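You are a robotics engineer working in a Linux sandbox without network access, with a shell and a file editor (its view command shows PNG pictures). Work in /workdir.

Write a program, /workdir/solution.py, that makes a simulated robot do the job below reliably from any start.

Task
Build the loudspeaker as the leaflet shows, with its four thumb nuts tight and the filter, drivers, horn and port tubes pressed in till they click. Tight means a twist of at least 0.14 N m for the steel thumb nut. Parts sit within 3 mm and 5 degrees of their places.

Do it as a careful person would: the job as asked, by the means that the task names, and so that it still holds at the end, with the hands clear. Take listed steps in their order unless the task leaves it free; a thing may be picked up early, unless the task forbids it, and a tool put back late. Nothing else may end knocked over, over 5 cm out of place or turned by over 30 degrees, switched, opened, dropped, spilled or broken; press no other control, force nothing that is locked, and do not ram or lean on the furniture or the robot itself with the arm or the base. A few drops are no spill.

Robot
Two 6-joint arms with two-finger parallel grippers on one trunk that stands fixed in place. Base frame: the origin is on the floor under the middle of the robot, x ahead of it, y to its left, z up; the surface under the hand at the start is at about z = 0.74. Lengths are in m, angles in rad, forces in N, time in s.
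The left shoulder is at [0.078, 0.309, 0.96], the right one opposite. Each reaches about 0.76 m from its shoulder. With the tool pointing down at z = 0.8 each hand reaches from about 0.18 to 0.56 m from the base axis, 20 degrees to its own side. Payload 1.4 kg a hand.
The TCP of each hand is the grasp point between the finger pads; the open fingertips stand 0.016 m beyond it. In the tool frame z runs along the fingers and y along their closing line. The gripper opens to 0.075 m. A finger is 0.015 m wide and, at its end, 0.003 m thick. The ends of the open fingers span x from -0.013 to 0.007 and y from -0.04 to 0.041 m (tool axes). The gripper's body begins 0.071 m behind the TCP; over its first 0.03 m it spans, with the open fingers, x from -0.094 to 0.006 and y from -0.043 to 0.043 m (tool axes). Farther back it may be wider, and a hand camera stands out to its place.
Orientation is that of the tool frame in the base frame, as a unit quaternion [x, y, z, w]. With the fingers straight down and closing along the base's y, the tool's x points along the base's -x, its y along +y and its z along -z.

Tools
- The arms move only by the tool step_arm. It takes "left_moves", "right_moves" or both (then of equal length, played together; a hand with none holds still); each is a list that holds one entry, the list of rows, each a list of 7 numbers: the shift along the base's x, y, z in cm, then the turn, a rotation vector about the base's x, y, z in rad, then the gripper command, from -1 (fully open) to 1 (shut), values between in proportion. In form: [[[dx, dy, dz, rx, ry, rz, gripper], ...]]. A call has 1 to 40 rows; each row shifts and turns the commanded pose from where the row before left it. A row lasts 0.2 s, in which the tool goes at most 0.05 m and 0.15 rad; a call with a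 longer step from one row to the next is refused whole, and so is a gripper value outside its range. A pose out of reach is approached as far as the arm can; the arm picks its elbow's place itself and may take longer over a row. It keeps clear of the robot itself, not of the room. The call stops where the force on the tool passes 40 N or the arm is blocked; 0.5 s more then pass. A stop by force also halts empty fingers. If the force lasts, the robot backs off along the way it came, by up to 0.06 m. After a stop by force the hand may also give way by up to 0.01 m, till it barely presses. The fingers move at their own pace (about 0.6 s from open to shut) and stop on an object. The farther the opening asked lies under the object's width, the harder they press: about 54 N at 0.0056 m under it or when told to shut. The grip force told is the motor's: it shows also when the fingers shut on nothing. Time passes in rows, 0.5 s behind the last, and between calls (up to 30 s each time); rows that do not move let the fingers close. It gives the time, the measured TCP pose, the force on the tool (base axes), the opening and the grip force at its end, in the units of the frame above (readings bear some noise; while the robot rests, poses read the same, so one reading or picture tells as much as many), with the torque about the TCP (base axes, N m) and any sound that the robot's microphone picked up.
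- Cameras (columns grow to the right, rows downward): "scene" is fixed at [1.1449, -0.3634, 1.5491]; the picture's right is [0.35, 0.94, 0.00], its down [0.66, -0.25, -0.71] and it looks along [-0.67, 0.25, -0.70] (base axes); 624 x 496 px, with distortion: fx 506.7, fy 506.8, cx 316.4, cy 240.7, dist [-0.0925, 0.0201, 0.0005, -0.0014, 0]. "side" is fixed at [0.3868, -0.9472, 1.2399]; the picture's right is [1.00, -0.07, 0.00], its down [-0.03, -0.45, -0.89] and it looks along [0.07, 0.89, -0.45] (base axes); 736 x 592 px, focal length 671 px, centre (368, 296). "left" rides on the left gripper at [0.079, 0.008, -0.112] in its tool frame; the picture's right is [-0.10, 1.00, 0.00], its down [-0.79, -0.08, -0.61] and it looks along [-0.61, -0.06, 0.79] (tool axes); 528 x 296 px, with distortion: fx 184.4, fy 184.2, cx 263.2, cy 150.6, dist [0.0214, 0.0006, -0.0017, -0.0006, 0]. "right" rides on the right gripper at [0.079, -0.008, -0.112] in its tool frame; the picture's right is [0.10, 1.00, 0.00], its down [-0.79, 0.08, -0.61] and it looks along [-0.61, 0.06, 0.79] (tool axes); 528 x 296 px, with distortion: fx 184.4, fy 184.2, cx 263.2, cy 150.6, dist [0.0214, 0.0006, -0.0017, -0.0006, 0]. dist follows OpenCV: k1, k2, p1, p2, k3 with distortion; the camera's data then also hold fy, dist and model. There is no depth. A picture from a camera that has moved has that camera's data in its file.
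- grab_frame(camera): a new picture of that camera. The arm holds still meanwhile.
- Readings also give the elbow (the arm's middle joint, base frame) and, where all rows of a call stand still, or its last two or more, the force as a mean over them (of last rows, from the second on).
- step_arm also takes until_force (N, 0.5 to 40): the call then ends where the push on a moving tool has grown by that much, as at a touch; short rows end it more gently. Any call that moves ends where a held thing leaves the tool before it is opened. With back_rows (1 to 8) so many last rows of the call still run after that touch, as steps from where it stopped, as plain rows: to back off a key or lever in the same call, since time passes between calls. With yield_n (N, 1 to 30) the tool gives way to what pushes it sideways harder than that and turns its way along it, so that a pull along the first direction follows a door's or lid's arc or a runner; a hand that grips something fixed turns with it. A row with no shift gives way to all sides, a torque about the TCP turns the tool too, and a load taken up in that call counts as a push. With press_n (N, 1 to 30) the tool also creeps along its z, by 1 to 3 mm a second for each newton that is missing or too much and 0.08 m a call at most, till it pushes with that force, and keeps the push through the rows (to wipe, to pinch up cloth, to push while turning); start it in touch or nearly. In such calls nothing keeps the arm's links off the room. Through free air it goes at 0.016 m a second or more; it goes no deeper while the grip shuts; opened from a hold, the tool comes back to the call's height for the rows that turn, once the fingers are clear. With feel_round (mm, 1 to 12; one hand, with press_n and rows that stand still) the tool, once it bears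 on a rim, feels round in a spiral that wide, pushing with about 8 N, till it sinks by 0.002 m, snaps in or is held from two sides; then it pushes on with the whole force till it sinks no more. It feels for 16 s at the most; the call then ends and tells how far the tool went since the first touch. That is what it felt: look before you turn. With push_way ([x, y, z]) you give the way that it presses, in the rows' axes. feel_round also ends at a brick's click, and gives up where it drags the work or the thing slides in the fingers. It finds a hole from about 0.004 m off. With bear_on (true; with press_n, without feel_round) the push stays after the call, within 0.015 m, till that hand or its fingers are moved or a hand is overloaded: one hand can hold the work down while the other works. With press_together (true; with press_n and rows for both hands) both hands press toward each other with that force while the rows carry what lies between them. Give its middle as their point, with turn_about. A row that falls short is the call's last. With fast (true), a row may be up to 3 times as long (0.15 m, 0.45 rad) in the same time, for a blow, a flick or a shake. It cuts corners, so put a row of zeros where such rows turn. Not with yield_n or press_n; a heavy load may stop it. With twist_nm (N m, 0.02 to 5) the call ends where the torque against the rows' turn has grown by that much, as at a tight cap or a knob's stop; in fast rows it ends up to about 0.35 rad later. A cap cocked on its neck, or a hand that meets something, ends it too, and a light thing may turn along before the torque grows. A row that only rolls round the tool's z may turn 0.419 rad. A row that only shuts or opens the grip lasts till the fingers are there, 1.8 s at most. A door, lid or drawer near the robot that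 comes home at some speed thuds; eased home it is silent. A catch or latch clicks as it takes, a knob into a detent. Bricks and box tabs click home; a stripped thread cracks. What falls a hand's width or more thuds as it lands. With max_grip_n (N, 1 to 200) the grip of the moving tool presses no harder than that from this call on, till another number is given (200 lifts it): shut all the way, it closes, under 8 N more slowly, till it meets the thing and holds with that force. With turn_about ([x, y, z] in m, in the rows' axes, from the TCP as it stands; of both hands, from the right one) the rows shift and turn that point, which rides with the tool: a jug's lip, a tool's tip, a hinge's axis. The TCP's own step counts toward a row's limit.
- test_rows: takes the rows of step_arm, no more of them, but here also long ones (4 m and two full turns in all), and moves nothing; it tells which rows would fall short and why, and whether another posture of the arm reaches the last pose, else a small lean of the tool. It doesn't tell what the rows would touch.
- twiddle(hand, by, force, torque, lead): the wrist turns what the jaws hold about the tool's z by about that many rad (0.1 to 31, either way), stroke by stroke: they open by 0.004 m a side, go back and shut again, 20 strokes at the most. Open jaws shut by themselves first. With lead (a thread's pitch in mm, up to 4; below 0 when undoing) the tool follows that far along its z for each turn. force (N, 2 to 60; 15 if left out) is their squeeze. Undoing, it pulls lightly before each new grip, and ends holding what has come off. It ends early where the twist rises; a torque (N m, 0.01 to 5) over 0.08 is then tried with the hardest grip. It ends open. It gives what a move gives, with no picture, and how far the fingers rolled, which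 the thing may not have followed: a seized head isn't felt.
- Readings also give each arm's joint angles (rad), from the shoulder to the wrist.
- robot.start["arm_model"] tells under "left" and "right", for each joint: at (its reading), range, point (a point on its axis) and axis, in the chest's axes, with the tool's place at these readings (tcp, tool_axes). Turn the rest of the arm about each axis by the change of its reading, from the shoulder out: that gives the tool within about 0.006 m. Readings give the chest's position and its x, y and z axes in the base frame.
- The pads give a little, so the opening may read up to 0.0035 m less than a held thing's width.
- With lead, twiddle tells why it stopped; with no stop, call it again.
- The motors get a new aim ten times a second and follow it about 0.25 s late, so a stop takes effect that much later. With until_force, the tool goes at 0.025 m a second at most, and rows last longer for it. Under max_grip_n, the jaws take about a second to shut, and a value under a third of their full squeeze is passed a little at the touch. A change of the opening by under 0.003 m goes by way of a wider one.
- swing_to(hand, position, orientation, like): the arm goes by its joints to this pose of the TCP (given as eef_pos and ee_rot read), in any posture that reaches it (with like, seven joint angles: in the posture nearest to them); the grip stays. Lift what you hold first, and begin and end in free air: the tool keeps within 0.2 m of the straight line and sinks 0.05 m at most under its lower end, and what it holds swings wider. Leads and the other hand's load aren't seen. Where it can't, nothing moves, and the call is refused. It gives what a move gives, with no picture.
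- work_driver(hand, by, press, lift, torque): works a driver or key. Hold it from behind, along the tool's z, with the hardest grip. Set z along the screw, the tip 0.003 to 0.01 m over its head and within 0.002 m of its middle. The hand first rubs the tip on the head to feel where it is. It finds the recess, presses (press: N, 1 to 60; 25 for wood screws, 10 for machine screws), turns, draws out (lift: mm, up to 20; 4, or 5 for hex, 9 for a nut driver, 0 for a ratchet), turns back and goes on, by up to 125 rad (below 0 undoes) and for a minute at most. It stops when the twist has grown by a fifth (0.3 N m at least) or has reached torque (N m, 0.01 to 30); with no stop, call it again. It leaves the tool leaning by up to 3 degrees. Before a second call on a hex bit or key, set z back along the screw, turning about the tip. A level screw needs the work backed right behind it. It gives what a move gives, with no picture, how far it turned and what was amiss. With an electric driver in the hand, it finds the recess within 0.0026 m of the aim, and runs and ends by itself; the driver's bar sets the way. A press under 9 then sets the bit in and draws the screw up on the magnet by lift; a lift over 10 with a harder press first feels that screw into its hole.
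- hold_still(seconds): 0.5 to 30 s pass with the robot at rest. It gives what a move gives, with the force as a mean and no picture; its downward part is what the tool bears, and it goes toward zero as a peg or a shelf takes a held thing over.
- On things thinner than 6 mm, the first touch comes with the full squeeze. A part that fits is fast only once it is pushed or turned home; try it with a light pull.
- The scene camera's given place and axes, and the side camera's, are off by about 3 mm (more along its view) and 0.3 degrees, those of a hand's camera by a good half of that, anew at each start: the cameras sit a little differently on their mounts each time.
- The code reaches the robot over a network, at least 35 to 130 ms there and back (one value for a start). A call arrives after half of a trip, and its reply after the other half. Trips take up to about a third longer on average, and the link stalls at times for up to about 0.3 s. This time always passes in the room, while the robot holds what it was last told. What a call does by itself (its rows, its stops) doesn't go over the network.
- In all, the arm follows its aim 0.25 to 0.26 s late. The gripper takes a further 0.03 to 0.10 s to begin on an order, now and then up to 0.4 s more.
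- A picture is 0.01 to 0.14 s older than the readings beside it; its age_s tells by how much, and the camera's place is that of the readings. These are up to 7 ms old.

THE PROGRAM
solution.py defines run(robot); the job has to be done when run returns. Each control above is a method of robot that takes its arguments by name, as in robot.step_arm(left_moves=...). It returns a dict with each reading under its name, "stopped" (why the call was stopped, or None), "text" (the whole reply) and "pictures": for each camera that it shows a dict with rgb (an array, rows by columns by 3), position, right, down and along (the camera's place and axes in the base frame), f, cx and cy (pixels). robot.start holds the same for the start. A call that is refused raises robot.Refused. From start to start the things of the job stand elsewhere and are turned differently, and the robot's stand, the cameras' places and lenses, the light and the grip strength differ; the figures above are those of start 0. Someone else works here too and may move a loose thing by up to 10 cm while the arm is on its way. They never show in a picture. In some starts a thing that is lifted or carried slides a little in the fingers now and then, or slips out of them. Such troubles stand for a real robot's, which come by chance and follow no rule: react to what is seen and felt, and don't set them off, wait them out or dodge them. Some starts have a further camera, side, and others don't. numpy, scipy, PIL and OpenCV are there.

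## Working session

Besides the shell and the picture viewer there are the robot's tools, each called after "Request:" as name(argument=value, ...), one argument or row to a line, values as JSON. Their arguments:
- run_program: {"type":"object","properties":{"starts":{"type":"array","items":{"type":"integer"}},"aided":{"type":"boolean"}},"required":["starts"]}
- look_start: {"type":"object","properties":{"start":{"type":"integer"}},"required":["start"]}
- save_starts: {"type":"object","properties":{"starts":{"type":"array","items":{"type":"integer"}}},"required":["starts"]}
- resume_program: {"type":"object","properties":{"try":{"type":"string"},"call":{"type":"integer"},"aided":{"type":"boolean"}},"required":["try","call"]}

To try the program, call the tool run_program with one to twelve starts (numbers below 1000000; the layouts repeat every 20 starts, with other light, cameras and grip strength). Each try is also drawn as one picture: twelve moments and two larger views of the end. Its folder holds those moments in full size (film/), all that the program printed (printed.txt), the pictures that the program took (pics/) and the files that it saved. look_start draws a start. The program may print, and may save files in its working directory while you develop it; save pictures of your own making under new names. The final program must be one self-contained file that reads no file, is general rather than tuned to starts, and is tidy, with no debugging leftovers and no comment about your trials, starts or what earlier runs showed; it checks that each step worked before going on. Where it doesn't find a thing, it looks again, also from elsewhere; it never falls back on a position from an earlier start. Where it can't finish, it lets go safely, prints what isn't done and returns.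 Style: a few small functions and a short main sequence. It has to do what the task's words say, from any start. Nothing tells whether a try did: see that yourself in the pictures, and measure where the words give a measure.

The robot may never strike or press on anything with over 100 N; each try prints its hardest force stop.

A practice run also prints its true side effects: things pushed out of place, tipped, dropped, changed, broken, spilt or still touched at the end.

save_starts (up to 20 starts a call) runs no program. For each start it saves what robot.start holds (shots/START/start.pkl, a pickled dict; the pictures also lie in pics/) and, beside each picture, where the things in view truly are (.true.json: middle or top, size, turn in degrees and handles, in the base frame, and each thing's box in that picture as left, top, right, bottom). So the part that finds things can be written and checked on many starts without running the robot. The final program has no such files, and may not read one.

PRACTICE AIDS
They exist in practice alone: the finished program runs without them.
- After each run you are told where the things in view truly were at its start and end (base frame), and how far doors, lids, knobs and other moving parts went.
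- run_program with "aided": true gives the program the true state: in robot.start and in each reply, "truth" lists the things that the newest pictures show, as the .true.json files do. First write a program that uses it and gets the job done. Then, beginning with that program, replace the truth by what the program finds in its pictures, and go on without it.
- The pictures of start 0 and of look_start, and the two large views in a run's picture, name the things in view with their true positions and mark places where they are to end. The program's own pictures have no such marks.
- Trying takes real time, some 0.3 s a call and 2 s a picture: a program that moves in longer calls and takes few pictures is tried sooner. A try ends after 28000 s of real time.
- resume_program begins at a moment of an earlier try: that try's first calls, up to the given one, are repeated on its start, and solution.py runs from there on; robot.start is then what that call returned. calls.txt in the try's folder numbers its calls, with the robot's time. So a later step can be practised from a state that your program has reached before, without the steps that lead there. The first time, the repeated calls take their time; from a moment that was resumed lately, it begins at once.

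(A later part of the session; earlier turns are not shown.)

```bash
cd /workdir; cat src/d_arm.py src/e_bench.py
```

```text
# ---------------------------------------------------------------- the arms

JOINTS = [0, 1, 3, 4, 5, 6]
LASH = np.array([1.5, 0.7, 0, 0.5, 1.5, 0.5]) * 0.001   # how far each link trails its motor
PLAY = np.array([3, 6.5, 2, 3.5, 4, 4]) * 0.001 + LASH  # how far it trails the command
WANDER = np.array([2, 2, 2, 3, 3, 3]) * 0.001         # backlash that changes from posture to posture
STIFFNESS = np.array([80, 80, 80, 10, 10, 10.0])      # N m per rad
ZERO, DRIFT, SAG, MOUNT, FOOT = slice(0, 6), slice(6, 12), slice(12, 16), slice(16, 22), slice(22, 28)
OPEN, CLEAR = 0.075, 0.86                            # the widest opening; the height above all that stands about
DOWN = np.diag([-1.0, 1, -1])
WRIST, LONGEST = (-0.044, 0, -0.24), 0.55            # the wrist in the tool's frame, and how far it can get from the foot
BENT, CRUISE = 0.62, 0.75                            # the least bend of the elbow at work and on the way
TIP = np.array([0.0045, 0, 0.0155])                  # between the lowest corners of the pads


def grip_pose(tip, yaw, lean, roll=0.0):
    """The tool's pose with its tip there, leaning toward the direction yaw and rolled to the right of it."""
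    rotation = turn((0, 0, yaw)) @ turn((-roll, 0, 0)) @ turn((0, -lean, 0)) @ DOWN
    return frame(np.array(tip) - rotation @ TIP, rotation)


class Arm:
    """One arm, moved by true poses: its readings are corrected by the errors that its camera has shown."""

    def __init__(self, robot, side, belief):
        self.robot, self.side, self.belief, self.outward = robot, side, belief, 1 if side == 'left' else -1
        model, chest = robot.start['arm_model'][side], np.array(robot.start['chest position'])
        self.at, self.limits = np.array(model['at'])[JOINTS], np.array(model['range'])[JOINTS]
        self.pivots, axes = np.array(model['point'])[JOINTS] + chest, np.array(model['axis'])[JOINTS]
        self.axes = axes / np.linalg.norm(axes, axis=1, keepdims=True)
        self.rest = frame(chest + model['tcp'], Rotation.from_matrix(np.array(model['tool_axes']).T).as_matrix())
        self.errors = np.zeros(28)
        self.errors[SAG] = 0.03, 0.01, 0.043, 0.082
        belief.reset(self, np.r_[0.02, 0.02, 0.02, 0.03, 0.04, 0.05, WANDER, [0.015] * 4, spread(2, 2, 0.25, 0.25), spread(5, 3, 0.8, 0.1)])
        self.joints, self.slack, self.strain, self.opening, self.held = self.at, np.zeros(6), np.zeros(6), OPEN, None
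        self.hold, self.grasped, self.usual_match, self.clicked = np.eye(4), np.eye(4), 0.72, False
        self.read(robot.start)
        self.aim = self.joints
        self.mount = inverse(self.chain(self.joints)[0]) @ View(robot.start['pictures'][side]).pose

    def shift(self, step):
        self.errors += step

    def chain(self, joints):
        """The tool's pose and the joints' pivots and axes."""
        pose, pivots, axes = np.eye(4), [], []
        for pivot, axis, angle in zip(self.pivots, self.axes, joints - self.at):
            pivots.append(apply(pose, pivot))
            axes.append(pose[:3, :3] @ axis)
            rotation = turn(axis * angle)
            pose = pose @ frame(pivot - rotation @ pivot, rotation)
        return pose @ self.rest, np.array(pivots), np.array(axes)

    def jacobian(self, joints, point=(0, 0, 0)):
        pose, pivots, axes = self.chain(joints)
        return pose, np.vstack([np.cross(axes, apply(pose, point) - pivots).T, axes.T])

    def leverage(self, joints):
        """The lever that the hand's weight has on the joints that sag."""
        return -self.jacobian(joints, (-0.04, 0, -0.13))[1][2, 1:5]

    def bend(self, joints):
        return self.errors[ZERO] + self.errors[DRIFT] + np.r_[0, self.errors[SAG] * self.leverage(joints), 0]

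    @property
    def foot(self):
        return nudged(frame(self.pivots[0]), self.errors[FOOT]) @ frame(-self.pivots[0])

    def pose_at(self, joints):
        return self.foot @ self.chain(joints + self.bend(joints))[0]

    @property
    def pose(self):
        return self.pose_at(self.joints)

    @property
    def camera(self):
        """The camera's pose in the tool's frame."""
        return nudged(self.mount, self.errors[MOUNT])

    def approach(self, pose, seed=None, elbow=BENT):
        """The joint readings for a true pose, drawn in till the elbow stays bent; and how far it was drawn in."""
        goal = inverse(self.foot) @ pose
        joints = np.array([self.bearing(pose[:3, 3]), 0.8, 1, 1, 1.57, 0]) if seed is None else seed + self.bend(seed)
        for _ in range(20):
            now, jacobian = self.jacobian(joints)
            error, short = twist_to(now, goal), 0
            step = least_squares(jacobian, error)
            if joints[2] + step[2] < elbow:
                error -= jacobian[:, 2] * (elbow - joints[2])
                jacobian[:, 2] = np.cos(joints[0]), np.sin(joints[0]), 0, 0, 0, 0
                step = least_squares(jacobian, error)
                short, step[2] = step[2], elbow - joints[2]
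            joints = joints + step * 0.4 / max(np.abs(step).max(), 0.4)
            if np.abs(step).max() < 0.002:
                return joints - self.bend(joints), short
        return joints - self.bend(joints), np.inf

    def solve(self, pose, seed=None):
        """The joint readings at which the tool truly has this pose, or None."""
        if size(apply(pose, WRIST) - self.pivots[0] - (0, 0, 0.04)) > LONGEST:
            return None
        joints, short = self.approach(pose, seed)
        return joints if not short and self.margin(joints) > 0 else None

    def margin(self, joints):
        """How far the joints are from their stops, and the elbow from being too straight."""
        elbow = joints[2] + self.bend(joints)[2]
        return min((joints - self.limits[:, 0]).min() - 0.03, (self.limits[:, 1] - joints).min() - 0.03, (elbow - BENT + 0.01) / 5)

    def ease(self, poses):
        """The least margin over some poses; below zero if one is out of reach."""
        least, joints = np.inf, None
        for pose in poses:
            joints = self.solve(pose, joints)
            if joints is None:
                return -1
            least = min(least, self.margin(joints))
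        return least

    def bearing(self, point):
        way = np.asarray(point)[:2] - self.pivots[0, :2]
        return np.arctan2(way[1], way[0])

    def read(self, reply):
        def reading(name):
            return np.array(reply[f'{self.side}_{name}'])

        joints = reading('joint angles')[JOINTS]
        pose, jacobian = self.jacobian(joints)
        told = frame(reading('eef_pos'), Rotation.from_quat(reading('ee_rot')).as_matrix())
        weight = np.repeat([1 / 0.0004 ** 2, 1 / 0.0013 ** 2], 3)
        joints = joints + np.linalg.solve(jacobian.T * weight @ jacobian + np.eye(6) / 0.0008 ** 2, jacobian.T * weight @ twist_to(pose, told))
        joints = joints - LASH * self.slack / PLAY
        keep = np.exp(-size(joints - self.joints) / 0.5 - 0.03)
        self.errors[DRIFT] *= keep
        self.belief.fade(self.belief.slots[self][DRIFT], keep, WANDER * np.sqrt(1 - keep ** 2))
        self.joints, self.width, self.force, self.moment = joints, float(reading('gripper_width')), reading('contact_force'), reading('moment')

    def strain_for(self, joints, point, force, torque=(0, 0, 0)):
        """How far beyond its joints the arm is to be commanded to push so at a point of the tool's frame."""
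        return self.jacobian(joints + self.bend(joints), point)[1].T @ np.r_[force, torque] / STIFFNESS

    def rows(self, path, strains):
        """Rows for step_arm that lead through these joint angles, allowing for the joints' friction."""
        rows, told = [], self.aim + self.slack + self.strain
        pose = self.chain(told)[0]
        for joints, strain in zip(path, np.broadcast_to(strains, (len(path), 6))):
            self.slack = (self.slack + 4 * (joints + strain - self.aim - self.strain)).clip(-PLAY, PLAY)
            self.aim, self.strain, goal = joints, strain, joints + self.slack + strain
            twist = twist_to(pose, self.chain(goal)[0])
            count = int(max(size(twist[:3]) / 0.046, size(twist[3:]) / 0.14, abs(goal[2] - told[2]) / 0.11)) + 1
            for told in np.linspace(told, goal, count + 1)[1:]:
                twist, pose = twist_to(pose, self.chain(told)[0]), self.chain(told)[0]
                parts = int(max(size(twist[:3]) / 0.0499, size(twist[3:]) / 0.1499)) + 1
                rows += [[*(twist[:3] * 100 / parts), *(twist[3:] / parts), 1 - 2 * self.opening / OPEN]] * parts
        return [[float(value) for value in row] for row in rows]

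    def play(self, path, strains=0, free=True, **options):
        """Runs through joint angles, and tells why it was stopped. In free air, what it falls short by is made up for."""
        rows = self.rows(path, strains)
        for start in range(0, len(rows), 40):
            reply = self.robot.step_arm(**{f'{self.side}_moves': [rows[start:start + 40]]}, **options)
            self.read(reply)
            self.clicked |= any(sound in str(reply.get('heard')) for sound in ('snap', 'click'))
            if reply['stopped'] or 'out of reach' in reply['text']:
                self.aim, self.slack, self.strain = self.joints, np.zeros(6), np.zeros(6)
                return reply['stopped'] or 'out of reach'
        if free:
            miss = size(twist_to(self.pose, self.pose_at(self.aim))[:3])
            self.aim = self.aim + 0.7 * (self.joints - self.aim) * 0.012 / max(miss, 0.012)

    def path(self, poses, elbows=BENT):
        path = [self.aim]
        for pose, elbow in zip(poses, np.broadcast_to(elbows, len(poses))):
            path.append(self.approach(pose, path[-1], elbow)[0].clip(*self.limits.T))
        return path[1:]

    def follow(self, poses, elbows=BENT, **options):
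        """Leads the tool through poses in free air, and lets it come to rest."""
        path = self.path(poses, elbows)
        for _ in range(2):
            stop = self.play(path + path[-1:], **options)
            self.check_grip()
            if not stop:
                return
            path = path[np.argmin([size(joints - self.joints) for joints in path]):]
        raise Trouble(f'the {self.side} arm could not go on: {stop}')

    def move(self, goal, step=0.012, **options):
        """Goes straight to a pose."""
        begin = self.pose_at(self.aim)
        twist = twist_to(begin, self.within_reach(goal))
        count = int(max(size(twist[:3]), size(twist[3:]) / 5) / step) + 1
        self.follow([nudged(begin, twist * i / count) for i in range(1, count + 1)], **options)

    def within_reach(self, pose, elbow=BENT):
        return self.pose_at(self.approach(pose, None, elbow)[0])

    def stance(self, pose):
        """A pose as bearing, distance, height, and the hand's yaw off that bearing, roll and lean."""
        yaw, roll, lean = Rotation.from_matrix(pose[:3, :3] @ DOWN).as_euler('ZXY')
        tip = apply(pose, TIP)
        bearing = self.bearing(tip)
        return np.array([bearing, size(tip[:2] - self.pivots[0, :2]), tip[2], (yaw - bearing + np.pi) % (2 * np.pi) - np.pi, -roll, -lean])

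    def travel(self, goal):
        """Goes up till the hand and its load clear everything, round the arm's foot, and down to a pose."""
        begin = self.pose_at(self.aim)
        height = CLEAR + max(goal[2, 3] - (goal @ self.hold)[2, 3] if self.held else 0, 0.016)

        def upward(pose):
            rises = np.r_[np.arange(0, height - pose[2, 3] - 0.004, 0.016), max(height - pose[2, 3], 0)]
            return [(raised(pose, up), min(BENT + 4 * up, CRUISE)) for up in rises]

        up, down, across = upward(begin), upward(goal)[::-1], []
        first, last = (self.stance(self.within_reach(pose, CRUISE)) for pose, _ in (up[-1], down[0]))
        count = int(np.abs((last - first) / (0.07, 0.04, 0.04, 0.12, 0.1, 0.1)).max()) + 2
        for bearing, radius, level, yaw, roll, lean in np.linspace(first, last, count)[1:-1]:
            tip = self.pivots[0] * (1, 1, 0) + (radius * np.cos(bearing), radius * np.sin(bearing), level)
            across.append((grip_pose(tip, bearing + yaw, lean, roll), CRUISE))
        self.follow(*zip(*up[1:], *across, *down))

    def settle(self, goal, tolerance=0.0015, tries=2):
        for _ in range(tries):
            if size(twist_to(self.pose, self.within_reach(goal))[:3] / tolerance) > 1:
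                self.move(goal)

    def lift(self, height, step=0.012):
        pose = self.pose_at(self.aim)
        self.follow([raised(pose, up) for up in [*np.arange(step, height, step), height]])

    def push(self, poses, forces, point, **options):
        """Leads the tool through poses while a point of its frame pushes down with these forces."""
        path = self.path(poses, BENT - 0.03)
        strains = [self.strain_for(joints, point, (0, 0, -force)) for joints, force in zip(path, np.broadcast_to(forces, len(poses)))]
        return self.play(path, strains, free=False, **options)

    def grip(self, opening, squeeze=200):
        self.opening = opening
        for _ in range(3):
            if not self.play([self.aim], free=False, max_grip_n=squeeze) and self.width > opening - 0.003:
                return

    @property
    def holds(self):
        """Whether the opening fits the part that the hand has taken. A brace that is still askew seems thicker."""
        return bool(self.held) and -4.5 < self.width / MM - KINDS[self.held.name].width < (7 if self.held.name == 'brace' else 3)

    def check_grip(self):
        if self.held and not self.holds:
            raise Trouble(f'the {self.held.name} is not in the fingers')

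    def finger_outlines(self):
        return [np.array([(x, -self.outward * k * (y + self.width / 2 / MM), z) for x, y, z in points]) for k, points in FINGERS.items()]

    def snap(self):
        """A picture from the hand's camera, with the hand itself masked."""
        view = View(self.robot.grab_frame(camera=self.side)['pictures'][self.side])
        view.pose = self.pose @ self.camera
        for outline in self.finger_outlines():
            inner = outline[0] * (0, 1, 0)
            view.cover(view.project(np.vstack([outline, inner + (7, 0, -70), inner + (-70, 0, -60)]) * MM, self.camera))
            view.cover(view.project(np.vstack([outline[2:], inner + (7, 0, -70), outline[1] * (0, 1, 1) + (7, 0, 0)]) * MM, self.camera))
        view.clear[203:, 100:430] = 0
        return view

    def camera_link(self):
        """How the camera's twist follows from the arm's errors."""
        pose, jacobian = self.jacobian(self.joints + self.bend(self.joints), self.camera[:3, 3])
        foot = np.eye(6)
        foot[:3, 3:] = np.cross(np.eye(3), apply(pose, self.camera[:3, 3]) - self.pivots[0]).T
        return np.c_[jacobian, jacobian, jacobian[:, 1:5] * self.leverage(self.joints), np.kron(np.eye(2), pose[:3, :3]), foot]

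    def find_fingers(self, view):
        """Learns from the fingers' edges how the camera sits on the hand."""
        shape, kept = Shape(2), (view.pose, view.clear)
        for outline in self.finger_outlines():
            shape.path(list(outline))
        view.pose, view.clear = self.camera, np.ones_like(view.clear)
        link = self.belief.link(self, np.eye(28)[MOUNT], [None])
        doubt = link @ self.belief.cov @ link.T + np.diag(np.r_[spread(0.1, 0.1, 0.01, 0.01), spread(0.6, 0.6, 0.15, 0.15)] ** 2)
        marks = fit(view, [Thing('fingers', np.eye(4), shape)], doubt, (7, 4, 2.5))
        if marks.match()[0] > 0.5:
            self.belief.learn(self.belief.cov, link, doubt, marks)
        view.pose, view.clear = self.pose @ self.camera, kept[1]
# ---------------------------------------------------------------- what lies on the bench

TABLE, TRAY, BATTENS = 0.74, 0.008, 0.024           # the table's height; that of a tray and of the baffle's rest over it
WORKTOP = flat(0.525, -0.06, TABLE), (0.275, 0.56)  # the middle of the table within reach, and half its size
TRAY_HALF = 0.145, 0.092
ROUGH, STANDING, LOOSE = spread(5, 0.2, 0.05, 0.6), spread(2, 0.2, 0.05, 2), spread(2, 1.5, 1.5, 2)
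Sight = namedtuple('Sight', 'share count marks camera unsure cov link doubt')


class Bench:
    """The two arms and the things that stand about."""

    def __init__(self, robot):
        self.robot, self.belief, self.things = robot, Belief(), []
        self.arms = self.left, self.right = [Arm(robot, side, self.belief) for side in ('left', 'right')]
        self.cabinet, self.stand = Thing('cabinet', WORKTOP[0], cabinet_shape()), None

    def put(self, thing, deviations):
        if thing not in self.things:
            self.things.append(thing)
        self.belief.reset(thing, deviations)

    def forget(self, thing):
        self.things = [other for other in self.things if other is not thing]

    def named(self, name):
        return [thing for thing in self.things if thing.name == name]

    def nearest_arm(self, pose):
        return min(self.arms, key=lambda arm: size(pose[:2, 3] - arm.pivots[0, :2]))

    def park(self, arm):
        if size(arm.pose[:2, 3] - (0.3, 0.42 * arm.outward)) > 0.05:
            arm.travel(grip_pose((0.3, 0.42 * arm.outward, 0.92), 0.46 * arm.outward, 0))

    def use(self, arm):
        """Gets the other arm out of this one's way."""
        self.park(self.right if arm is self.left else self.left)

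    def room(self, pose, opening, without=None):
        """How much room the hand has to spare at a pose."""
        balls = hand_balls(opening)
        points = apply(pose, balls[:, :3])
        gaps = [t.shape.distance(t.pose, points) for t in self.things if t is not without and size(t.pose[:3, 3] - pose[:3, 3]) < 0.4]
        return (np.min(gaps + [points[:, 2] - TABLE], axis=0) - balls[:, 3]).min()

    def middle_ground(self):
        """What is uppermost between the arms: the baffle while it lies on its tray, then that tray."""
        return next((raised(baffle.pose, 0.009) for baffle in self.named('baffle')), self.stand)

    def grounds(self):
        """The flat places that a part may stand on, each with half its size."""
        closed = any(shape is SHAPES['baffle'] for shape, _ in self.cabinet.shape.fitted)
        return [WORKTOP, (self.middle_ground(), (0.07, 0.2)), (raised(self.cabinet.pose, 0.087 if closed else 0.012), (0.065, 0.2)),
                *[(raised(thing.pose, TRAY), TRAY_HALF) for thing in self.things if 'tray' in thing.name]]

    def level_at(self, pose):
        return max([TABLE] + [ground[2, 3] for ground, half in self.grounds() if (abs(inverse(ground) @ pose)[:2, 3] < half).all()])

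    def resting_places(self, part):
        """Free places that both arms reach."""
        places = [self.middle_ground() @ flat(0, y, 0) for y in (0.08, 0.02, 0.13, -0.04)]
        return [p for p in places if all(size(t.pose[:2, 3] - p[:2, 3]) > 0.07 for t in self.things if t.name in KINDS and t.name != 'baffle' and t is not part)]

    def blockers(self, arm, but=()):
        """What may hide things from the arm's camera."""
        return [t for t in self.things if t not in but] + ([Thing(arm.held.name, arm.pose @ arm.hold)] if arm.held else [])

    def compare(self, arm, view, things, backlash=0):
        """Fits the camera and the things to a picture. If they match poorly, the joints are allowed more backlash."""
        cov, drift = self.belief.cov.copy(), self.belief.slots[arm][DRIFT]
        cov[drift, drift] += (backlash * WANDER) ** 2
        link, prior = self.belief.link(arm, arm.camera_link(), things), [arm.pose @ arm.camera] + [t.pose for t in things]
        noise = np.r_[spread(0.3, 0.3, 0.06, 0.06), np.tile(spread(0.25, 0.25, 0.08, 0.08), len(things))]
        doubt = link @ cov @ link.T + np.diag(noise ** 2)
        unsure, view.pose = np.sqrt(np.diag(doubt)[3:6].max()), prior[0]
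        others, copies = self.blockers(arm, things), [copy(t) for t in things]
        if unsure > 0.01:
            view.pose = best_aim(view, things, min(3 * unsure, 0.13), apply(arm.pose, (0, 0, -0.2)))
            fit(view, copies, doubt, (7, 4), others, prior)
            view.pose = best_stand(view, copies)
        marks = fit(view, copies, doubt, (7, 4, 2.5) if unsure > 0.007 else (5, 2.5), others, prior)
        sight = Sight(*marks.match(), marks, view.pose, unsure, cov, link, doubt)
        if not backlash and sight.share < 0.82 * arm.usual_match and sight.count > 150:
            wider = self.compare(arm, view, things, 3)
            sight = wider if wider.share > sight.share + 0.08 else sight
        view.pose = sight.camera
        return sight

    def follow_stray(self, arm, view, thing):
        """Seeks a thing close by where it is believed to be; tells whether it is better seen elsewhere."""
        others = self.blockers(arm, [thing])
        here, there = copy(thing), Thing(thing.name, best_place(view, thing, others), thing.shape)
        old, new = (likeness([view], t, others) for t in (here, there))
        if new < max(old + 0.03, 0.7 * arm.usual_match) or size(there.pose[:3, 3] - here.pose[:3, 3]) < 0.0015:
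            return False
        thing.pose = there.pose
        self.put(thing, STANDING)
        return True

    def look(self, arm, view=None, focus=None):
        """Takes a picture and corrects the arm's errors and the things' poses by it."""
        view = view or arm.snap()
        seen = np.bincount(Marks(view, self.things).owner, minlength=len(self.things))
        things = [thing for thing, count in zip(self.things, seen) if count > 3]
        if not things:
            return view
        sight = self.compare(arm, view, things)
        doubtful = [t for i, t in enumerate(things) if t.name != 'cabinet' and sight.marks.match(i)[1] > 12
                    and (t is focus or sight.marks.match(i)[0] < 0.6 * arm.usual_match)]
        if sight.unsure < 0.01 and any([self.follow_stray(arm, view, thing) for thing in doubtful]):
            sight = self.compare(arm, view, things)
        view.match, view.marks = {t: sight.marks.match(i) for i, t in enumerate(things)}, sight.marks
        view.good = sight.share > (0.72 if sight.unsure < 0.02 else 0.85) * arm.usual_match
        if view.good:
            self.belief.learn(sight.cov, sight.link, sight.doubt, sight.marks)
        if view.good and sight.count > 400:
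            arm.usual_match += (0.5 if sight.share > arm.usual_match else 0.05) * (sight.share - arm.usual_match)
        view.pose = arm.pose @ arm.camera
        return view

    def sight(self, arm, thing):
        """Looks at a thing, more than once if need be. Unless hidden, it and the cabinet have to be where they were."""
        for _ in range(3):
            view = self.look(arm, focus=thing)
            shown = [t for t, (_, count) in view.match.items() if (count > 60 if t is self.cabinet else t is thing)]
            amiss = [t for t in shown if view.match[t][0] < 0.6 * arm.usual_match]
            if not amiss and (view.good or not shown):
                return view
            self.belief.loosen(thing, STANDING)
            arm.lift(0.006)
        lost = (amiss or shown)[0]
        self.forget(lost)
        raise Trouble(f'the {lost.name} is not where it was')

    def look_at_held(self, arm, view):
        """Finds how the part sits in the fingers. Between the pads it can only slide and swivel."""
        view_pose, view.pose = view.pose, arm.camera
        others = [Thing(t.name, inverse(arm.pose) @ t.pose, t.shape) for t in self.things]
        swivel = np.r_[np.cross((0, 1, 0), arm.hold[:3, 3] - TIP), 0, 1, 0]
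        sag = np.r_[arm.pose[2, :3], 0, 0, 0]
        best = None
        for slide, turned in ((1.2, 1.2), (5, 7)):
            ways = np.vstack([np.diag(spread(0.5, 0.5, 0.5, 0.5)), sag * slide * MM, swivel * turned * DEG, np.eye(6)[0] * slide * MM / 3])
            part = Thing(arm.held.name, arm.hold)
            marks = fit(view, [part], block_diag(np.eye(6) * 1e-10, ways.T @ ways), (slide + 4, 4, 2.5), others, [arm.camera, arm.grasped])
            if best is None or marks.match()[0] > best[0].match()[0] + 0.08:
                best = marks, part.pose, slide
        marks, pose, slide = best
        view.pose, view.held_marks = view_pose, marks
        if marks.match()[0] > 0.65 * arm.usual_match and marks.match()[1] > 10:
            arm.hold = pose
            if slide > 2:
                arm.grasped = pose
        return marks.match()[0]
```

```bash
cd /workdir; cat src/g_find.py src/i_main.py src/a_geometry.py; cat tracing.py dev.py
```

```text
# ---------------------------------------------------------------- finding things

STOCK = {'left': {'driver': 4, 'horn': 1, 'port': 2}, 'right': {'pad': 2, 'filter': 1, 'brace': 2, 'nut': 4}}
# Where each hand looks from: x, how far to its side of the cabinet, z, and its outward yaw and lean in degrees.
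LOOKOUTS = [(0.38, 0.15, 0.96, -20, 22), (0.42, 0.33, 0.95, -5, 28), (0.48, 0.4, 0.92, -15, 30),
            (0.53, 0.33, 0.95, 0, 24), (0.5, 0.25, 0.92, 20, 28), (0.4, 0.33, 0.89, 0, 8)]


def seek(views, model, ground, half, known, count=1):
    """Where on a rectangle of ground the views best show things like the model, clear of those already known."""
    def apart(pose, things):
        return all(t.shape.distance(t.pose, [apply(pose, (0, 0, 0.006))])[0] > 0.004 for t in things)

    folds = KINDS[model.name].folds if model.name in KINDS else 2
    places = (place for place in candidates(views, model.shape, folds, ground, half) if apart(place[1], known))
    scores, found = {Thing(model.name, pose, model.shape): score for score, pose in islice(places, count + 5)}, []
    for _ in range(count):
        likely = [thing for thing in scores if apart(thing.pose, found)]
        for thing in likely:
            thing.likeness = likeness(views, thing, known + found)
            thing.worth = thing.likeness * scores[thing] ** 0.3
        found += sorted((thing for thing in likely if thing.likeness > 0.55), key=lambda thing: thing.worth)[-1:]
    return found


def find_cabinet(bench):
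    """Finds the cabinet with the fixed camera. The arms fold in, one by one, if they hide it."""
    camera, found = bench.robot.start['pictures']['scene']['position'], []
    for arm in [None, *sorted(bench.arms, key=lambda arm: size(arm.pivots[0] - camera))]:
        if arm:
            bench.use(arm)
            arm.travel(flat(*arm.pivots[0, :2], 0, -arm.outward * np.pi / 3) @ grip_pose((0.24, 0, 0.98), 0, 0))
        view = View(bench.robot.grab_frame(camera='scene')['pictures']['scene'])
        found += seek([view], bench.cabinet, *WORKTOP, [])
        if any(thing.likeness > 0.72 for thing in found):
            break
    if not found:
        raise Trouble('the cabinet is not in sight')
    bench.cabinet.pose = max(found, key=lambda thing: thing.worth).pose
    bench.put(bench.cabinet, ROUGH)


def lookouts(bench, aside=0.0):
    middle = bench.cabinet.pose[1, 3]
    return [(arm, grip_pose((x - abs(aside), middle + arm.outward * (y + aside), z), arm.outward * yaw * DEG, lean * DEG))
            for arm in bench.arms for x, y, z, yaw, lean in LOOKOUTS]


def look_from(bench, arm, pose):
    bench.use(arm)
    arm.travel(pose)
    view = arm.snap()
    arm.find_fingers(view)
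    bench.look(arm, view)
    view.from_cabinet = inverse(bench.cabinet.pose) @ view.pose
    return view


def note(bench, views, name, count, ground, half, deviations):
    """Adds the things of one kind that are still missing, as far as the views show them."""
    missing = count - len(bench.named(name))
    for thing in seek(views, Thing(name, ground), ground, half, bench.things, missing) if missing else []:
        bench.put(thing, deviations)
    return len(bench.named(name)) == count


def centre_tray(bench, tray, parts):
    """A tray's ends are hard to see. If parts seem to stand beyond them, it is taken to lie under their middle."""
    along = [(inverse(tray.pose) @ part.pose)[0, 3] for part in parts]
    if any(abs(x) > TRAY_HALF[0] for x in along):
        tray.pose = tray.pose @ flat((min(along) + max(along)) / 2, 0, 0)
        bench.put(tray, ROUGH)


def take_stock(bench, views):
    """Finds the baffle, the trays to both sides of the cabinet and the parts on them; tells whether that is all."""
    found = [note(bench, views, 'baffle', 1, raised(WORKTOP[0], BATTENS), WORKTOP[1], ROUGH)]
    for arm in bench.arms:
        beside = flat(WORKTOP[0][0, 3], bench.cabinet.pose[1, 3] + arm.outward * 0.35, TABLE)
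        found.append(note(bench, views, f'{arm.side} tray', 1, beside, (0.15, 0.12), ROUGH))
        for tray in bench.named(f'{arm.side} tray'):
            strip = raised(tray.pose, TRAY), (0.25, TRAY_HALF[1])
            found += [note(bench, views, name, count, *strip, STANDING) for name, count in STOCK[arm.side].items()]
            centre_tray(bench, tray, [part for name in STOCK[arm.side] for part in bench.named(name)])
    return all(found)


def survey(bench):
    """Finds all that is needed, from other places if something is missing."""
    find_cabinet(bench)
    views = []
    for aside in (0, 0.03, -0.03):
        views += [view for view in (look_from(bench, *spot) for spot in lookouts(bench, aside)) if view.good]
        for view in views:
            view.pose = bench.cabinet.pose @ view.from_cabinet
        if views and take_stock(bench, views):
            break
    if not bench.named('baffle'):
        raise Trouble('the baffle is not in sight')
    bench.stand = raised(bench.named('baffle')[0].pose, TRAY - BATTENS)


def best_guess(bench, views, thing, seat):
    """Where the views best show a lost thing: on whatever it can stand on, or on its way into its seat."""
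    guesses = []
    if thing is bench.cabinet:
        guesses += seek(views, thing, *WORKTOP, [])
    elif thing.name == 'baffle':
        guesses += seek(views, thing, raised(WORKTOP[0], BATTENS), WORKTOP[1], bench.things)
    else:
        guesses += [guess for ground, half in bench.grounds() for guess in seek(views, thing, ground, half, bench.things)
                    if abs(bench.level_at(guess.pose) - guess.pose[2, 3]) < 0.003]
    for height in np.arange(0.001, KINDS[thing.name].entry * MM + 0.002, 0.003) if thing.name in KINDS else []:
        guesses.append(Thing(thing.name, raised(bench.cabinet.pose @ seat, height)))
        guesses[-1].likeness = likeness(views, guesses[-1], bench.things)
    return max(guesses, key=lambda guess: guess.likeness, default=None)


def vantages(bench, place, height):
    """Two poses from which the nearer arm looks down on a place."""
    arm = bench.nearest_arm(place)
    yaws = arm.bearing(place[:3, 3]) + arm.outward * np.array([-0.5, 0.5])
    return [(arm, flat(*place[:2, 3], 0, yaw) @ grip_pose((-0.04, 0, height), 0, 0.4)) for yaw in yaws]


def find_again(bench, thing, seat):
    """Looks for a lost thing, first around the place where it was last, then from all the lookouts."""
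    last, views, guesses = thing.pose, [], []
    bench.forget(thing)
    for spot in vantages(bench, last, 0.91) + sorted(lookouts(bench), key=lambda spot: size(spot[1][:3, 3] - last[:3, 3])):
        views.append(look_from(bench, *spot))
        guess = best_guess(bench, views[-4:], thing, seat) if len(views) > 1 else None
        guesses += [guess] if guess else []
        best = max(guesses, key=lambda guess: guess.likeness, default=None)
        if best and best.likeness > 0.7 - 0.01 * len(views):
            thing.pose = best.pose
            bench.put(thing, spread(3, 1, 0.3, 3))
            return
    raise Trouble(f'the {thing.name} is not in sight, or it has fallen over')
# ---------------------------------------------------------------- the job

# The leaflet's steps: each part with its seat in the cabinet's frame.
LEAFLET = [('filter', flat(0, 0, 0.012)),
           *[('brace', flat(0, y, 0.012, np.pi / 2)) for y in (0.032, -0.032)],
           *[('pad', flat(0, y, 0.012)) for y in (0.106, -0.106)],
           ('baffle', flat(0, 0, 0.078)),
           *[('nut', flat(x, y, 0.087)) for x, y in ((-0.046, -0.181), (0.046, 0.181), (-0.046, 0.181), (0.046, -0.181))],
           *[('driver', flat(0.016, y, 0.051)) for y in (-0.125, -0.063, 0.063, 0.125)],
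           ('horn', flat(0.016, 0, 0.051)),
           *[('port', flat(-0.036, y, 0.051)) for y in (-0.094, 0.094)]]


def withdraw(bench):
    """Takes both hands clear of the work."""
    for arm in bench.arms:
        try:
            if arm.held:
                let_go(bench, arm)
            bench.park(arm)
        except (Trouble, bench.robot.Refused) as trouble:
            print(f'The {arm.side} hand is not parked: {trouble}.')


def run(robot):
    bench, steps = Bench(robot), list(LEAFLET)
    try:
        survey(bench)
        while steps:
            fit_part(bench, *steps[0])
            steps.pop(0)
        print('The loudspeaker is built.')
    except (Trouble, robot.Refused) as trouble:
        print(f"Stopped: {trouble}. Not fitted: {', '.join(name for name, _ in steps)}.")
    withdraw(bench)
"""Builds the loudspeaker of the leaflet.

The hand cameras match the edges of known shapes. Each picture refines both the places of the parts
and a model of the arm's own errors. Parts are set in by sight and touch, and each step is checked.
"""
from collections import namedtuple
from copy import copy
from dataclasses import dataclass
from functools import cached_property
from itertools import islice

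import cv2
import numpy as np
from scipy.linalg import block_diag
from scipy.spatial.transform import Rotation

MM, DEG = 0.001, np.pi / 180
CORNERS = [(1, 1), (-1, 1), (-1, -1), (1, -1)]


class Trouble(Exception):
    """A step did not work."""


# ---------------------------------------------------------------- poses (4 x 4) and twists (shift, turn)

def turn(vector):
    return cv2.Rodrigues(np.array(vector, float))[0]


def frame(position=(0, 0, 0), rotation=np.eye(3)):
    pose = np.eye(4)
    pose[:3, :3], pose[:3, 3] = rotation, position
    return pose


def flat(x, y, z, yaw=0.0):
    return frame((x, y, z), turn((0, 0, yaw)))


def inverse(pose):
    return frame(-pose[:3, :3].T @ pose[:3, 3], pose[:3, :3].T)


def apply(pose, points):
    return np.asarray(points) @ pose[:3, :3].T + pose[:3, 3]


def nudged(pose, twist):
    return frame(pose[:3, 3] + twist[:3], turn(twist[3:]) @ pose[:3, :3])


def raised(pose, height):
    return frame((0, 0, height)) @ pose


def twist_to(pose, goal):
    return np.r_[goal[:3, 3] - pose[:3, 3], Rotation.from_matrix(goal[:3, :3] @ pose[:3, :3].T).as_rotvec()]


def yaw_of(pose):
    return np.arctan2(pose[1, 0], pose[0, 0])


def size(vector):
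    return float(np.linalg.norm(vector))


def least_squares(matrix, vector):
    return np.linalg.solve(matrix.T @ matrix + 1e-6 * np.eye(6), matrix.T @ vector)


def spread(across, up, tilt, yaw):
    """Standard deviations of a twist, from mm and degrees."""
    return np.array([across * MM, across * MM, up * MM, tilt * DEG, tilt * DEG, yaw * DEG])
"""wraps the program's functions so that they log against the truth (if there is one)"""
import dev
from dev import *
import functools
B=[None]
def f1(v): return '['+' '.join('%.1f'%x for x in v)+']'
def true_of(part,pose=None):
    """nearest true thing of that kind: pose, tilt"""
    spy=B[0].robot; pose=part.pose if pose is None else pose
    c=[(flat(*t['centre'][:2],t['foot_top_z'][0],(t['yaw']+90)*DEG),t['tilt']) for t in spy.truth or [] if KIND.get(t['name'])==part.name]
    return min(c,key=lambda p:size(p[0][:3,3]-pose[:3,3])) if c else (None,0)
def vs(part,seat,pose=None):
    """true offset of the part from its seat, in the cabinet"""
    p,tilt=true_of(part,pose); c=true_of(B[0].cabinet)[0]
    if p is None or c is None: return 'T?'
    e=inverse(seat)@inverse(c)@p; per=360/KINDS[part.name].folds
    return 'T'+f1([*e[:3,3]*1e3,(yaw_of(e)/DEG+per/2)%per-per/2,tilt])
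def wrap(owner,name,after,before=None):
    fn=getattr(owner,name)
    @functools.wraps(fn)
    def w(*a,**k):
        s=None
        try: s=before(*a,**k) if before else None
        except Exception: log('TRACE',traceback.format_exc())
        r=fn(*a,**k)
        try:
            if after: after(r,s,*a,**k)
        except Exception: log('TRACE',traceback.format_exc())
        return r
    setattr(owner,name,w)
SEAT=[np.eye(4)]
def st(a): return 'w%.1f F%s Mz%.2f'%(a.width*1e3,f1(a.force),a.moment[2])
def n(): return '#%d'%B[0].robot.n
def clock(): return 't=%d'%B[0].robot.last['clock']
def here(a): return f1((inverse(SEAT[0])@inverse(B[0].cabinet.pose)@a.pose@a.hold)[:3,3]*1e3)
def a_look(v,s,b,a,view=None,focus=None):
    pickle.dump(dict(n=b.robot.n,side=a.side,cam=v.pose,tool=a.pose,mount=a.camera,width=a.width,held=a.held and a.held.name,hold=a.hold,things=[(t.name,t.pose) for t in b.things],seat=SEAT[0]),open('looks.pkl','ab'))
    if v.match:
        log(' ',n(),'look',a.side[0],'%.2f/%d'%v.marks.match(),'' if v.good else 'BAD(u%.2f)'%a.usual_match,f1(mm(v.marks.moved[:6])),' '.join('%s %.2f/%d'%(t.name[:3],*m) for t,m in v.match.items() if m[1]>15 and m[0]<.45 or t is focus))
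    show(b.robot,v)
wrap(Bench,'look',a_look)
wrap(Bench,'follow_stray',lambda r,s,b,a,v,t:r and log('  STRAY',t.name,f1(mm(twist_to(s,t.pose))[[0,1,5]])),lambda b,a,v,t:t.pose)
def a_held(m,s,b,a,v): log(' ',n(),'held %.2f/%d'%v.held_marks.match(),f1(mm(twist_to(s,a.hold))),'vs grasp',f1(mm(twist_to(a.grasped,a.hold))[[0,2,4]])); show(b.robot,v)
wrap(Bench,'look_at_held',a_held,lambda b,a,v:a.hold)
def b_take(b,p,plan): b.focus=p; log(n(),clock(),'TAKE',p.name,plan.arm.side,'worth %.2f lean %d drop %d'%(plan.worth,round(np.degrees(np.arccos(min(1,-plan.grip[2,2])))),round(plan.spin[2,3]*1e3)),f1(p.pose[:3,3]*1e3))
def a_take(r,s,b,p,plan): log(' ',n(),'taken',f1(mm(twist_to(inverse(plan.grip),plan.arm.hold))[[0,2,4]]),st(plan.arm),'tilt',true_of(p,plan.arm.pose@plan.arm.hold)[1])
wrap(dev,'grasp',a_take,b_take)
def a_line(r,s,b,a,seat,h,l=None): log(' ',n(),'lined',f1(offset(a,seat())*1e3),'cab',here(a),vs(a.held,SEAT[0],a.pose@a.hold))
wrap(dev,'line_up',a_line)
def a_circle(r,s,a,seat,rad,h,f,c=8): log('   ',n(),'r%.1f f%.1f'%(rad*1e3,f[1]),here(a),vs(a.held,SEAT[0],a.pose@a.hold),st(a))
wrap(dev,'circle',a_circle)
def a_sq(r,s,b,a): log(' ',n(),'squared',f1(mm(twist_to(s,a.hold))),'level %.1f'%(apply(inverse(a.hold),TIP)[2]*1e3),st(a),true_of(a.held,a.pose@a.hold)[1])
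wrap(dev,'square_up',a_sq,lambda b,a:a.hold)
wrap(dev,'let_go',None,lambda b,a:log(' ',n(),'let go at',here(a),vs(a.held,SEAT[0],a.pose@a.hold),st(a)))
def a_in(r,p,b,plan,seat):
    e=inverse(seat)@inverse(b.cabinet.pose)@p.pose
    log(n(),clock(),'SET',p.name,'seen',f1([*e[:3,3]*1e3,(yaw_of(e)/DEG+45)%90-45]),vs(p,seat),'fast' if p.fast else '')
wrap(dev,'set_in',a_in,lambda b,plan,seat:plan.arm.held)
def a_push(r,s,a,poses,f,point,**k):
    if point is TIP:
        p=true_of(a.held,a.pose@a.hold)[0]; log('   ',n(),'stroke %.1f'%a.held.turns,f1(mm(twist_to(poses[-1],a.pose))),st(a),'true z %.0f yaw %.0f'%(p[2,3]*1e3,yaw_of(p)/DEG) if p is not None else '')
    elif a.held.name=='nut' and len(poses)>4: log('   ',n(),'rub',here(a),vs(a.held,SEAT[0],a.pose@a.hold),st(a))
wrap(Arm,'push',a_push)
wrap(dev,'grip_anew',lambda r,s,a,seat:log('   ',n(),'anew',here(a),vs(a.held,SEAT[0],a.pose@a.hold),st(a),'tip %.1f'%(1e3*(apply(a.pose,TIP)[2]-seat[2,3]))))
def b_free(b,seat): log(n(),clock(),'TROUBLE',traceback.format_exc().strip().split('\n')[-1],'<',' < '.join(f.name for f in traceback.extract_tb(sys.exc_info()[2])[::-1] if f.name!='w'))
wrap(dev,'free_hands',None,b_free)
wrap(dev,'find_again',lambda r,s,b,t,seat:log(n(),clock(),'FOUND',t.name,f1(t.pose[:3,3]*1e3),'was',f1(s[:3,3]*1e3),'true',true_of(t)[0] is not None and f1([*true_of(t)[0][:3,3]*1e3,true_of(t)[1]])),lambda b,t,seat:t.pose)
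wrap(dev,'best_guess',lambda r,s,*a:r and log('  guess %.2f'%r.likeness,f1(r.pose[:3,3]*1e3)))
def a_survey(r,s,b):
    log(n(),clock(),'SURVEY')
    for t in b.things:
        p=true_of(t)[0]; log('   ',t.name,'%.2f'%t.likeness,f1([*t.pose[:3,3]*1e3,yaw_of(t.pose)/DEG]),f1(mm(twist_to(p,t.pose))[:3]) if p is not None else '')
wrap(dev,'survey',a_survey)
def b_fit(b,name,seat):
    SEAT[0]=seat; checkpoint(b.robot,b,[s is seat for _,s in LEAFLET].index(True))
wrap(dev,'fit_part',None,b_fit)
_init=Bench.__init__
def init(b,robot): _init(b,robot); B[0]=b
Bench.__init__=init
dev.print=lambda *a:(log('PRINT',*a),print(*a))
def traced(robot):
    try: dev.run(Spy(robot))
    except Exception: log('CRASH',traceback.format_exc()); print('CRASH',traceback.format_exc()[-300:])
def resume(robot,run,first,last=None):
    spy,b=restore(robot,f'/workdir/runs/{run}/ck_{first}.pkl'); b.robot=spy; B[0]=b
    b.cabinet.shape.fitted=[(SHAPES[name],p) for (name,_),(_,p) in zip(LEAFLET,b.cabinet.shape.fitted)]
    for t in b.things:
        if t is not b.cabinet: t.shape=SHAPES[t.name]
    try:
        for step in LEAFLET[first:last]: dev.fit_part(b,*step)
        dev.withdraw(b)
    except Exception: log('CRASH',traceback.format_exc()); print('CRASH',traceback.format_exc()[-300:])
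wrap(dev,'draw_out',lambda r,s,a:log(' ',n(),'drawn',st(a),true_of(a.held,a.pose@a.hold)[1]))
wrap(dev,'opening_at',lambda r,s,b,p,part,l:part.name=='pad' and log('  opening',part.name,'%.1f'%((r*1e3-KINDS[part.name].width)/2)))
def five(robot,last=5):
    try:
        b=Bench(Spy(robot)); dev.survey(b)
        for step in LEAFLET[:last]: dev.fit_part(b,*step)
        dev.withdraw(b)
    except Exception: log('CRASH',traceback.format_exc()); print('CRASH',traceback.format_exc()[-300:])
"""development harness: loads src/*.py into one namespace, logs calls, checkpoints"""
import glob,os,pickle,sys,time,json,traceback
os.environ.setdefault('OMP_NUM_THREADS','1'); os.environ.setdefault('OPENBLAS_NUM_THREADS','1')
for _f in sorted(glob.glob('/workdir/src/*.py')): exec(compile(open(_f).read(),_f,'exec'))
cv2.setNumThreads(1)
np.set_printoptions(precision=1,suppress=True,linewidth=200)
from PIL import Image
SHAPES['cabinet']=cabinet_shape()
KIND={'plywood speaker cabinet':'cabinet','plywood brace':'brace','felt pad':'pad','speaker baffle':'baffle','filter module':'filter','steel thumb nut':'nut','cone driver':'driver','treble horn':'horn'}
LOG=[None]
def log(*a):
    if LOG[0] is None: LOG[0]=open('log.txt','a')
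    LOG[0].write(' '.join(map(str,a))+'\n'); LOG[0].flush()
def packed(r):
    r=dict(r); r['pictures']={c:dict(p,rgb=cv2.imencode('.jpg',p['rgb'],[cv2.IMWRITE_JPEG_QUALITY,98,cv2.IMWRITE_JPEG_SAMPLING_FACTOR,cv2.IMWRITE_JPEG_SAMPLING_FACTOR_444])[1]) for c,p in (r.get('pictures') or {}).items()}; return r
def unpacked(c):
    for p in (c[2].get('pictures') or {}).values():
        if p['rgb'].ndim<3: p['rgb']=cv2.imdecode(p['rgb'],1)
    return c
class Spy:
    def __init__(s,robot,n=0):
        s.r=robot; s.start=robot.start; s.Refused=robot.Refused; s.n=n; s.truth=robot.start.get('truth'); s.f=open('calls.pkl','wb'); s.last=robot.start
        pickle.dump(('start',{},robot.start),s.f)
    def __getstate__(s): return {}
    def __getattr__(s,name):
        if name.startswith('_'): raise AttributeError(name)
        def call(**k):
            try: r=getattr(s.r,name)(**k)
            except s.Refused as e: log('REFUSED',name,e); raise
            s.n+=1; pickle.dump((name,k,packed(r)),s.f); s.f.flush()
            if r.get('truth'): s.truth=r['truth']
            if 'clock' in r:
                s.last=r
                extra=[l for l in r['text'].split('\n') if l.split(':')[0] not in r or not any(l.startswith(p) for p in ('left','right','clock','chest'))]
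                extra=[l for l in extra if l.strip() and not l.startswith('truth')]
                opt={a:b for a,b in k.items() if 'moves' not in a}
                if extra or r['stopped'] or 'out of reach' in r['text']: log(f'  #{s.n} t={r["clock"]} {name} {opt} stopped={r["stopped"]} |',' | '.join(extra)[:600])
            return r
        return call
def truth_things(T):
    out=[Thing(KIND[t['name']],flat(*t['centre'][:2],t['foot_top_z'][0],(t['yaw']+90)*DEG)) for t in T if t['name'] in KIND]
    g=lambda n:[t for t in out if t.name==n]
    h=g('horn')[0].pose; f=g('filter')[0].pose
    out+=[Thing('left tray',h@flat(-.1,0,-.008)),Thing('right tray',f@flat(.02,.059,-.008))]+[Thing('port',h@flat(0,y,0)) for y in (.07,-.07)]
    return out
def from_truth(b,T):
    for t in truth_things(T): b.put(t,spread(2 if 'tray' in t.name else .6,.2,.05,.5))
def overlay(view,k=3):
    im=cv2.resize(view.image.clip(0,255).astype(np.uint8),None,fx=k,fy=k,interpolation=cv2.INTER_CUBIC)
    for name,good in (('marks',(0,255,0)),('held_marks',(0,255,255))):
        m=getattr(view,name,None)
        if m is None: continue
        for p,t in zip(m.pixels,m.trust): cv2.circle(im,tuple(int(v) for v in ((p+.5)*k-.5)*16),14,good if t>.5 else (255,0,0),-1,cv2.LINE_AA,4)
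    return im[::-1,::-1]
def show(spy,view,name=''):
    os.makedirs('ov',exist_ok=True); Image.fromarray(overlay(view,2)).save(f'ov/{spy.n:04d}{name}.jpg',quality=90)
def checkpoint(spy,state,name):
    pickle.dump((spy.n,state),open(f'ck_{name}.pkl','wb')); log(f'== checkpoint {name} at call {spy.n} t={spy.last.get("clock")}')
def restore(robot,path):
    n,b=pickle.load(open(path,'rb')); spy=Spy(robot,n); b.left.robot=b.right.robot=spy; return spy,b
def mm(t): t=np.asarray(t); return np.r_[t[:3]*1000,t[3:]/DEG]
def calls(run):
    f=open(f'/workdir/runs/{run}/calls.pkl','rb'); out=[]
    while True:
        try: out.append(unpacked(pickle.load(f)))
        except EOFError: return out
```

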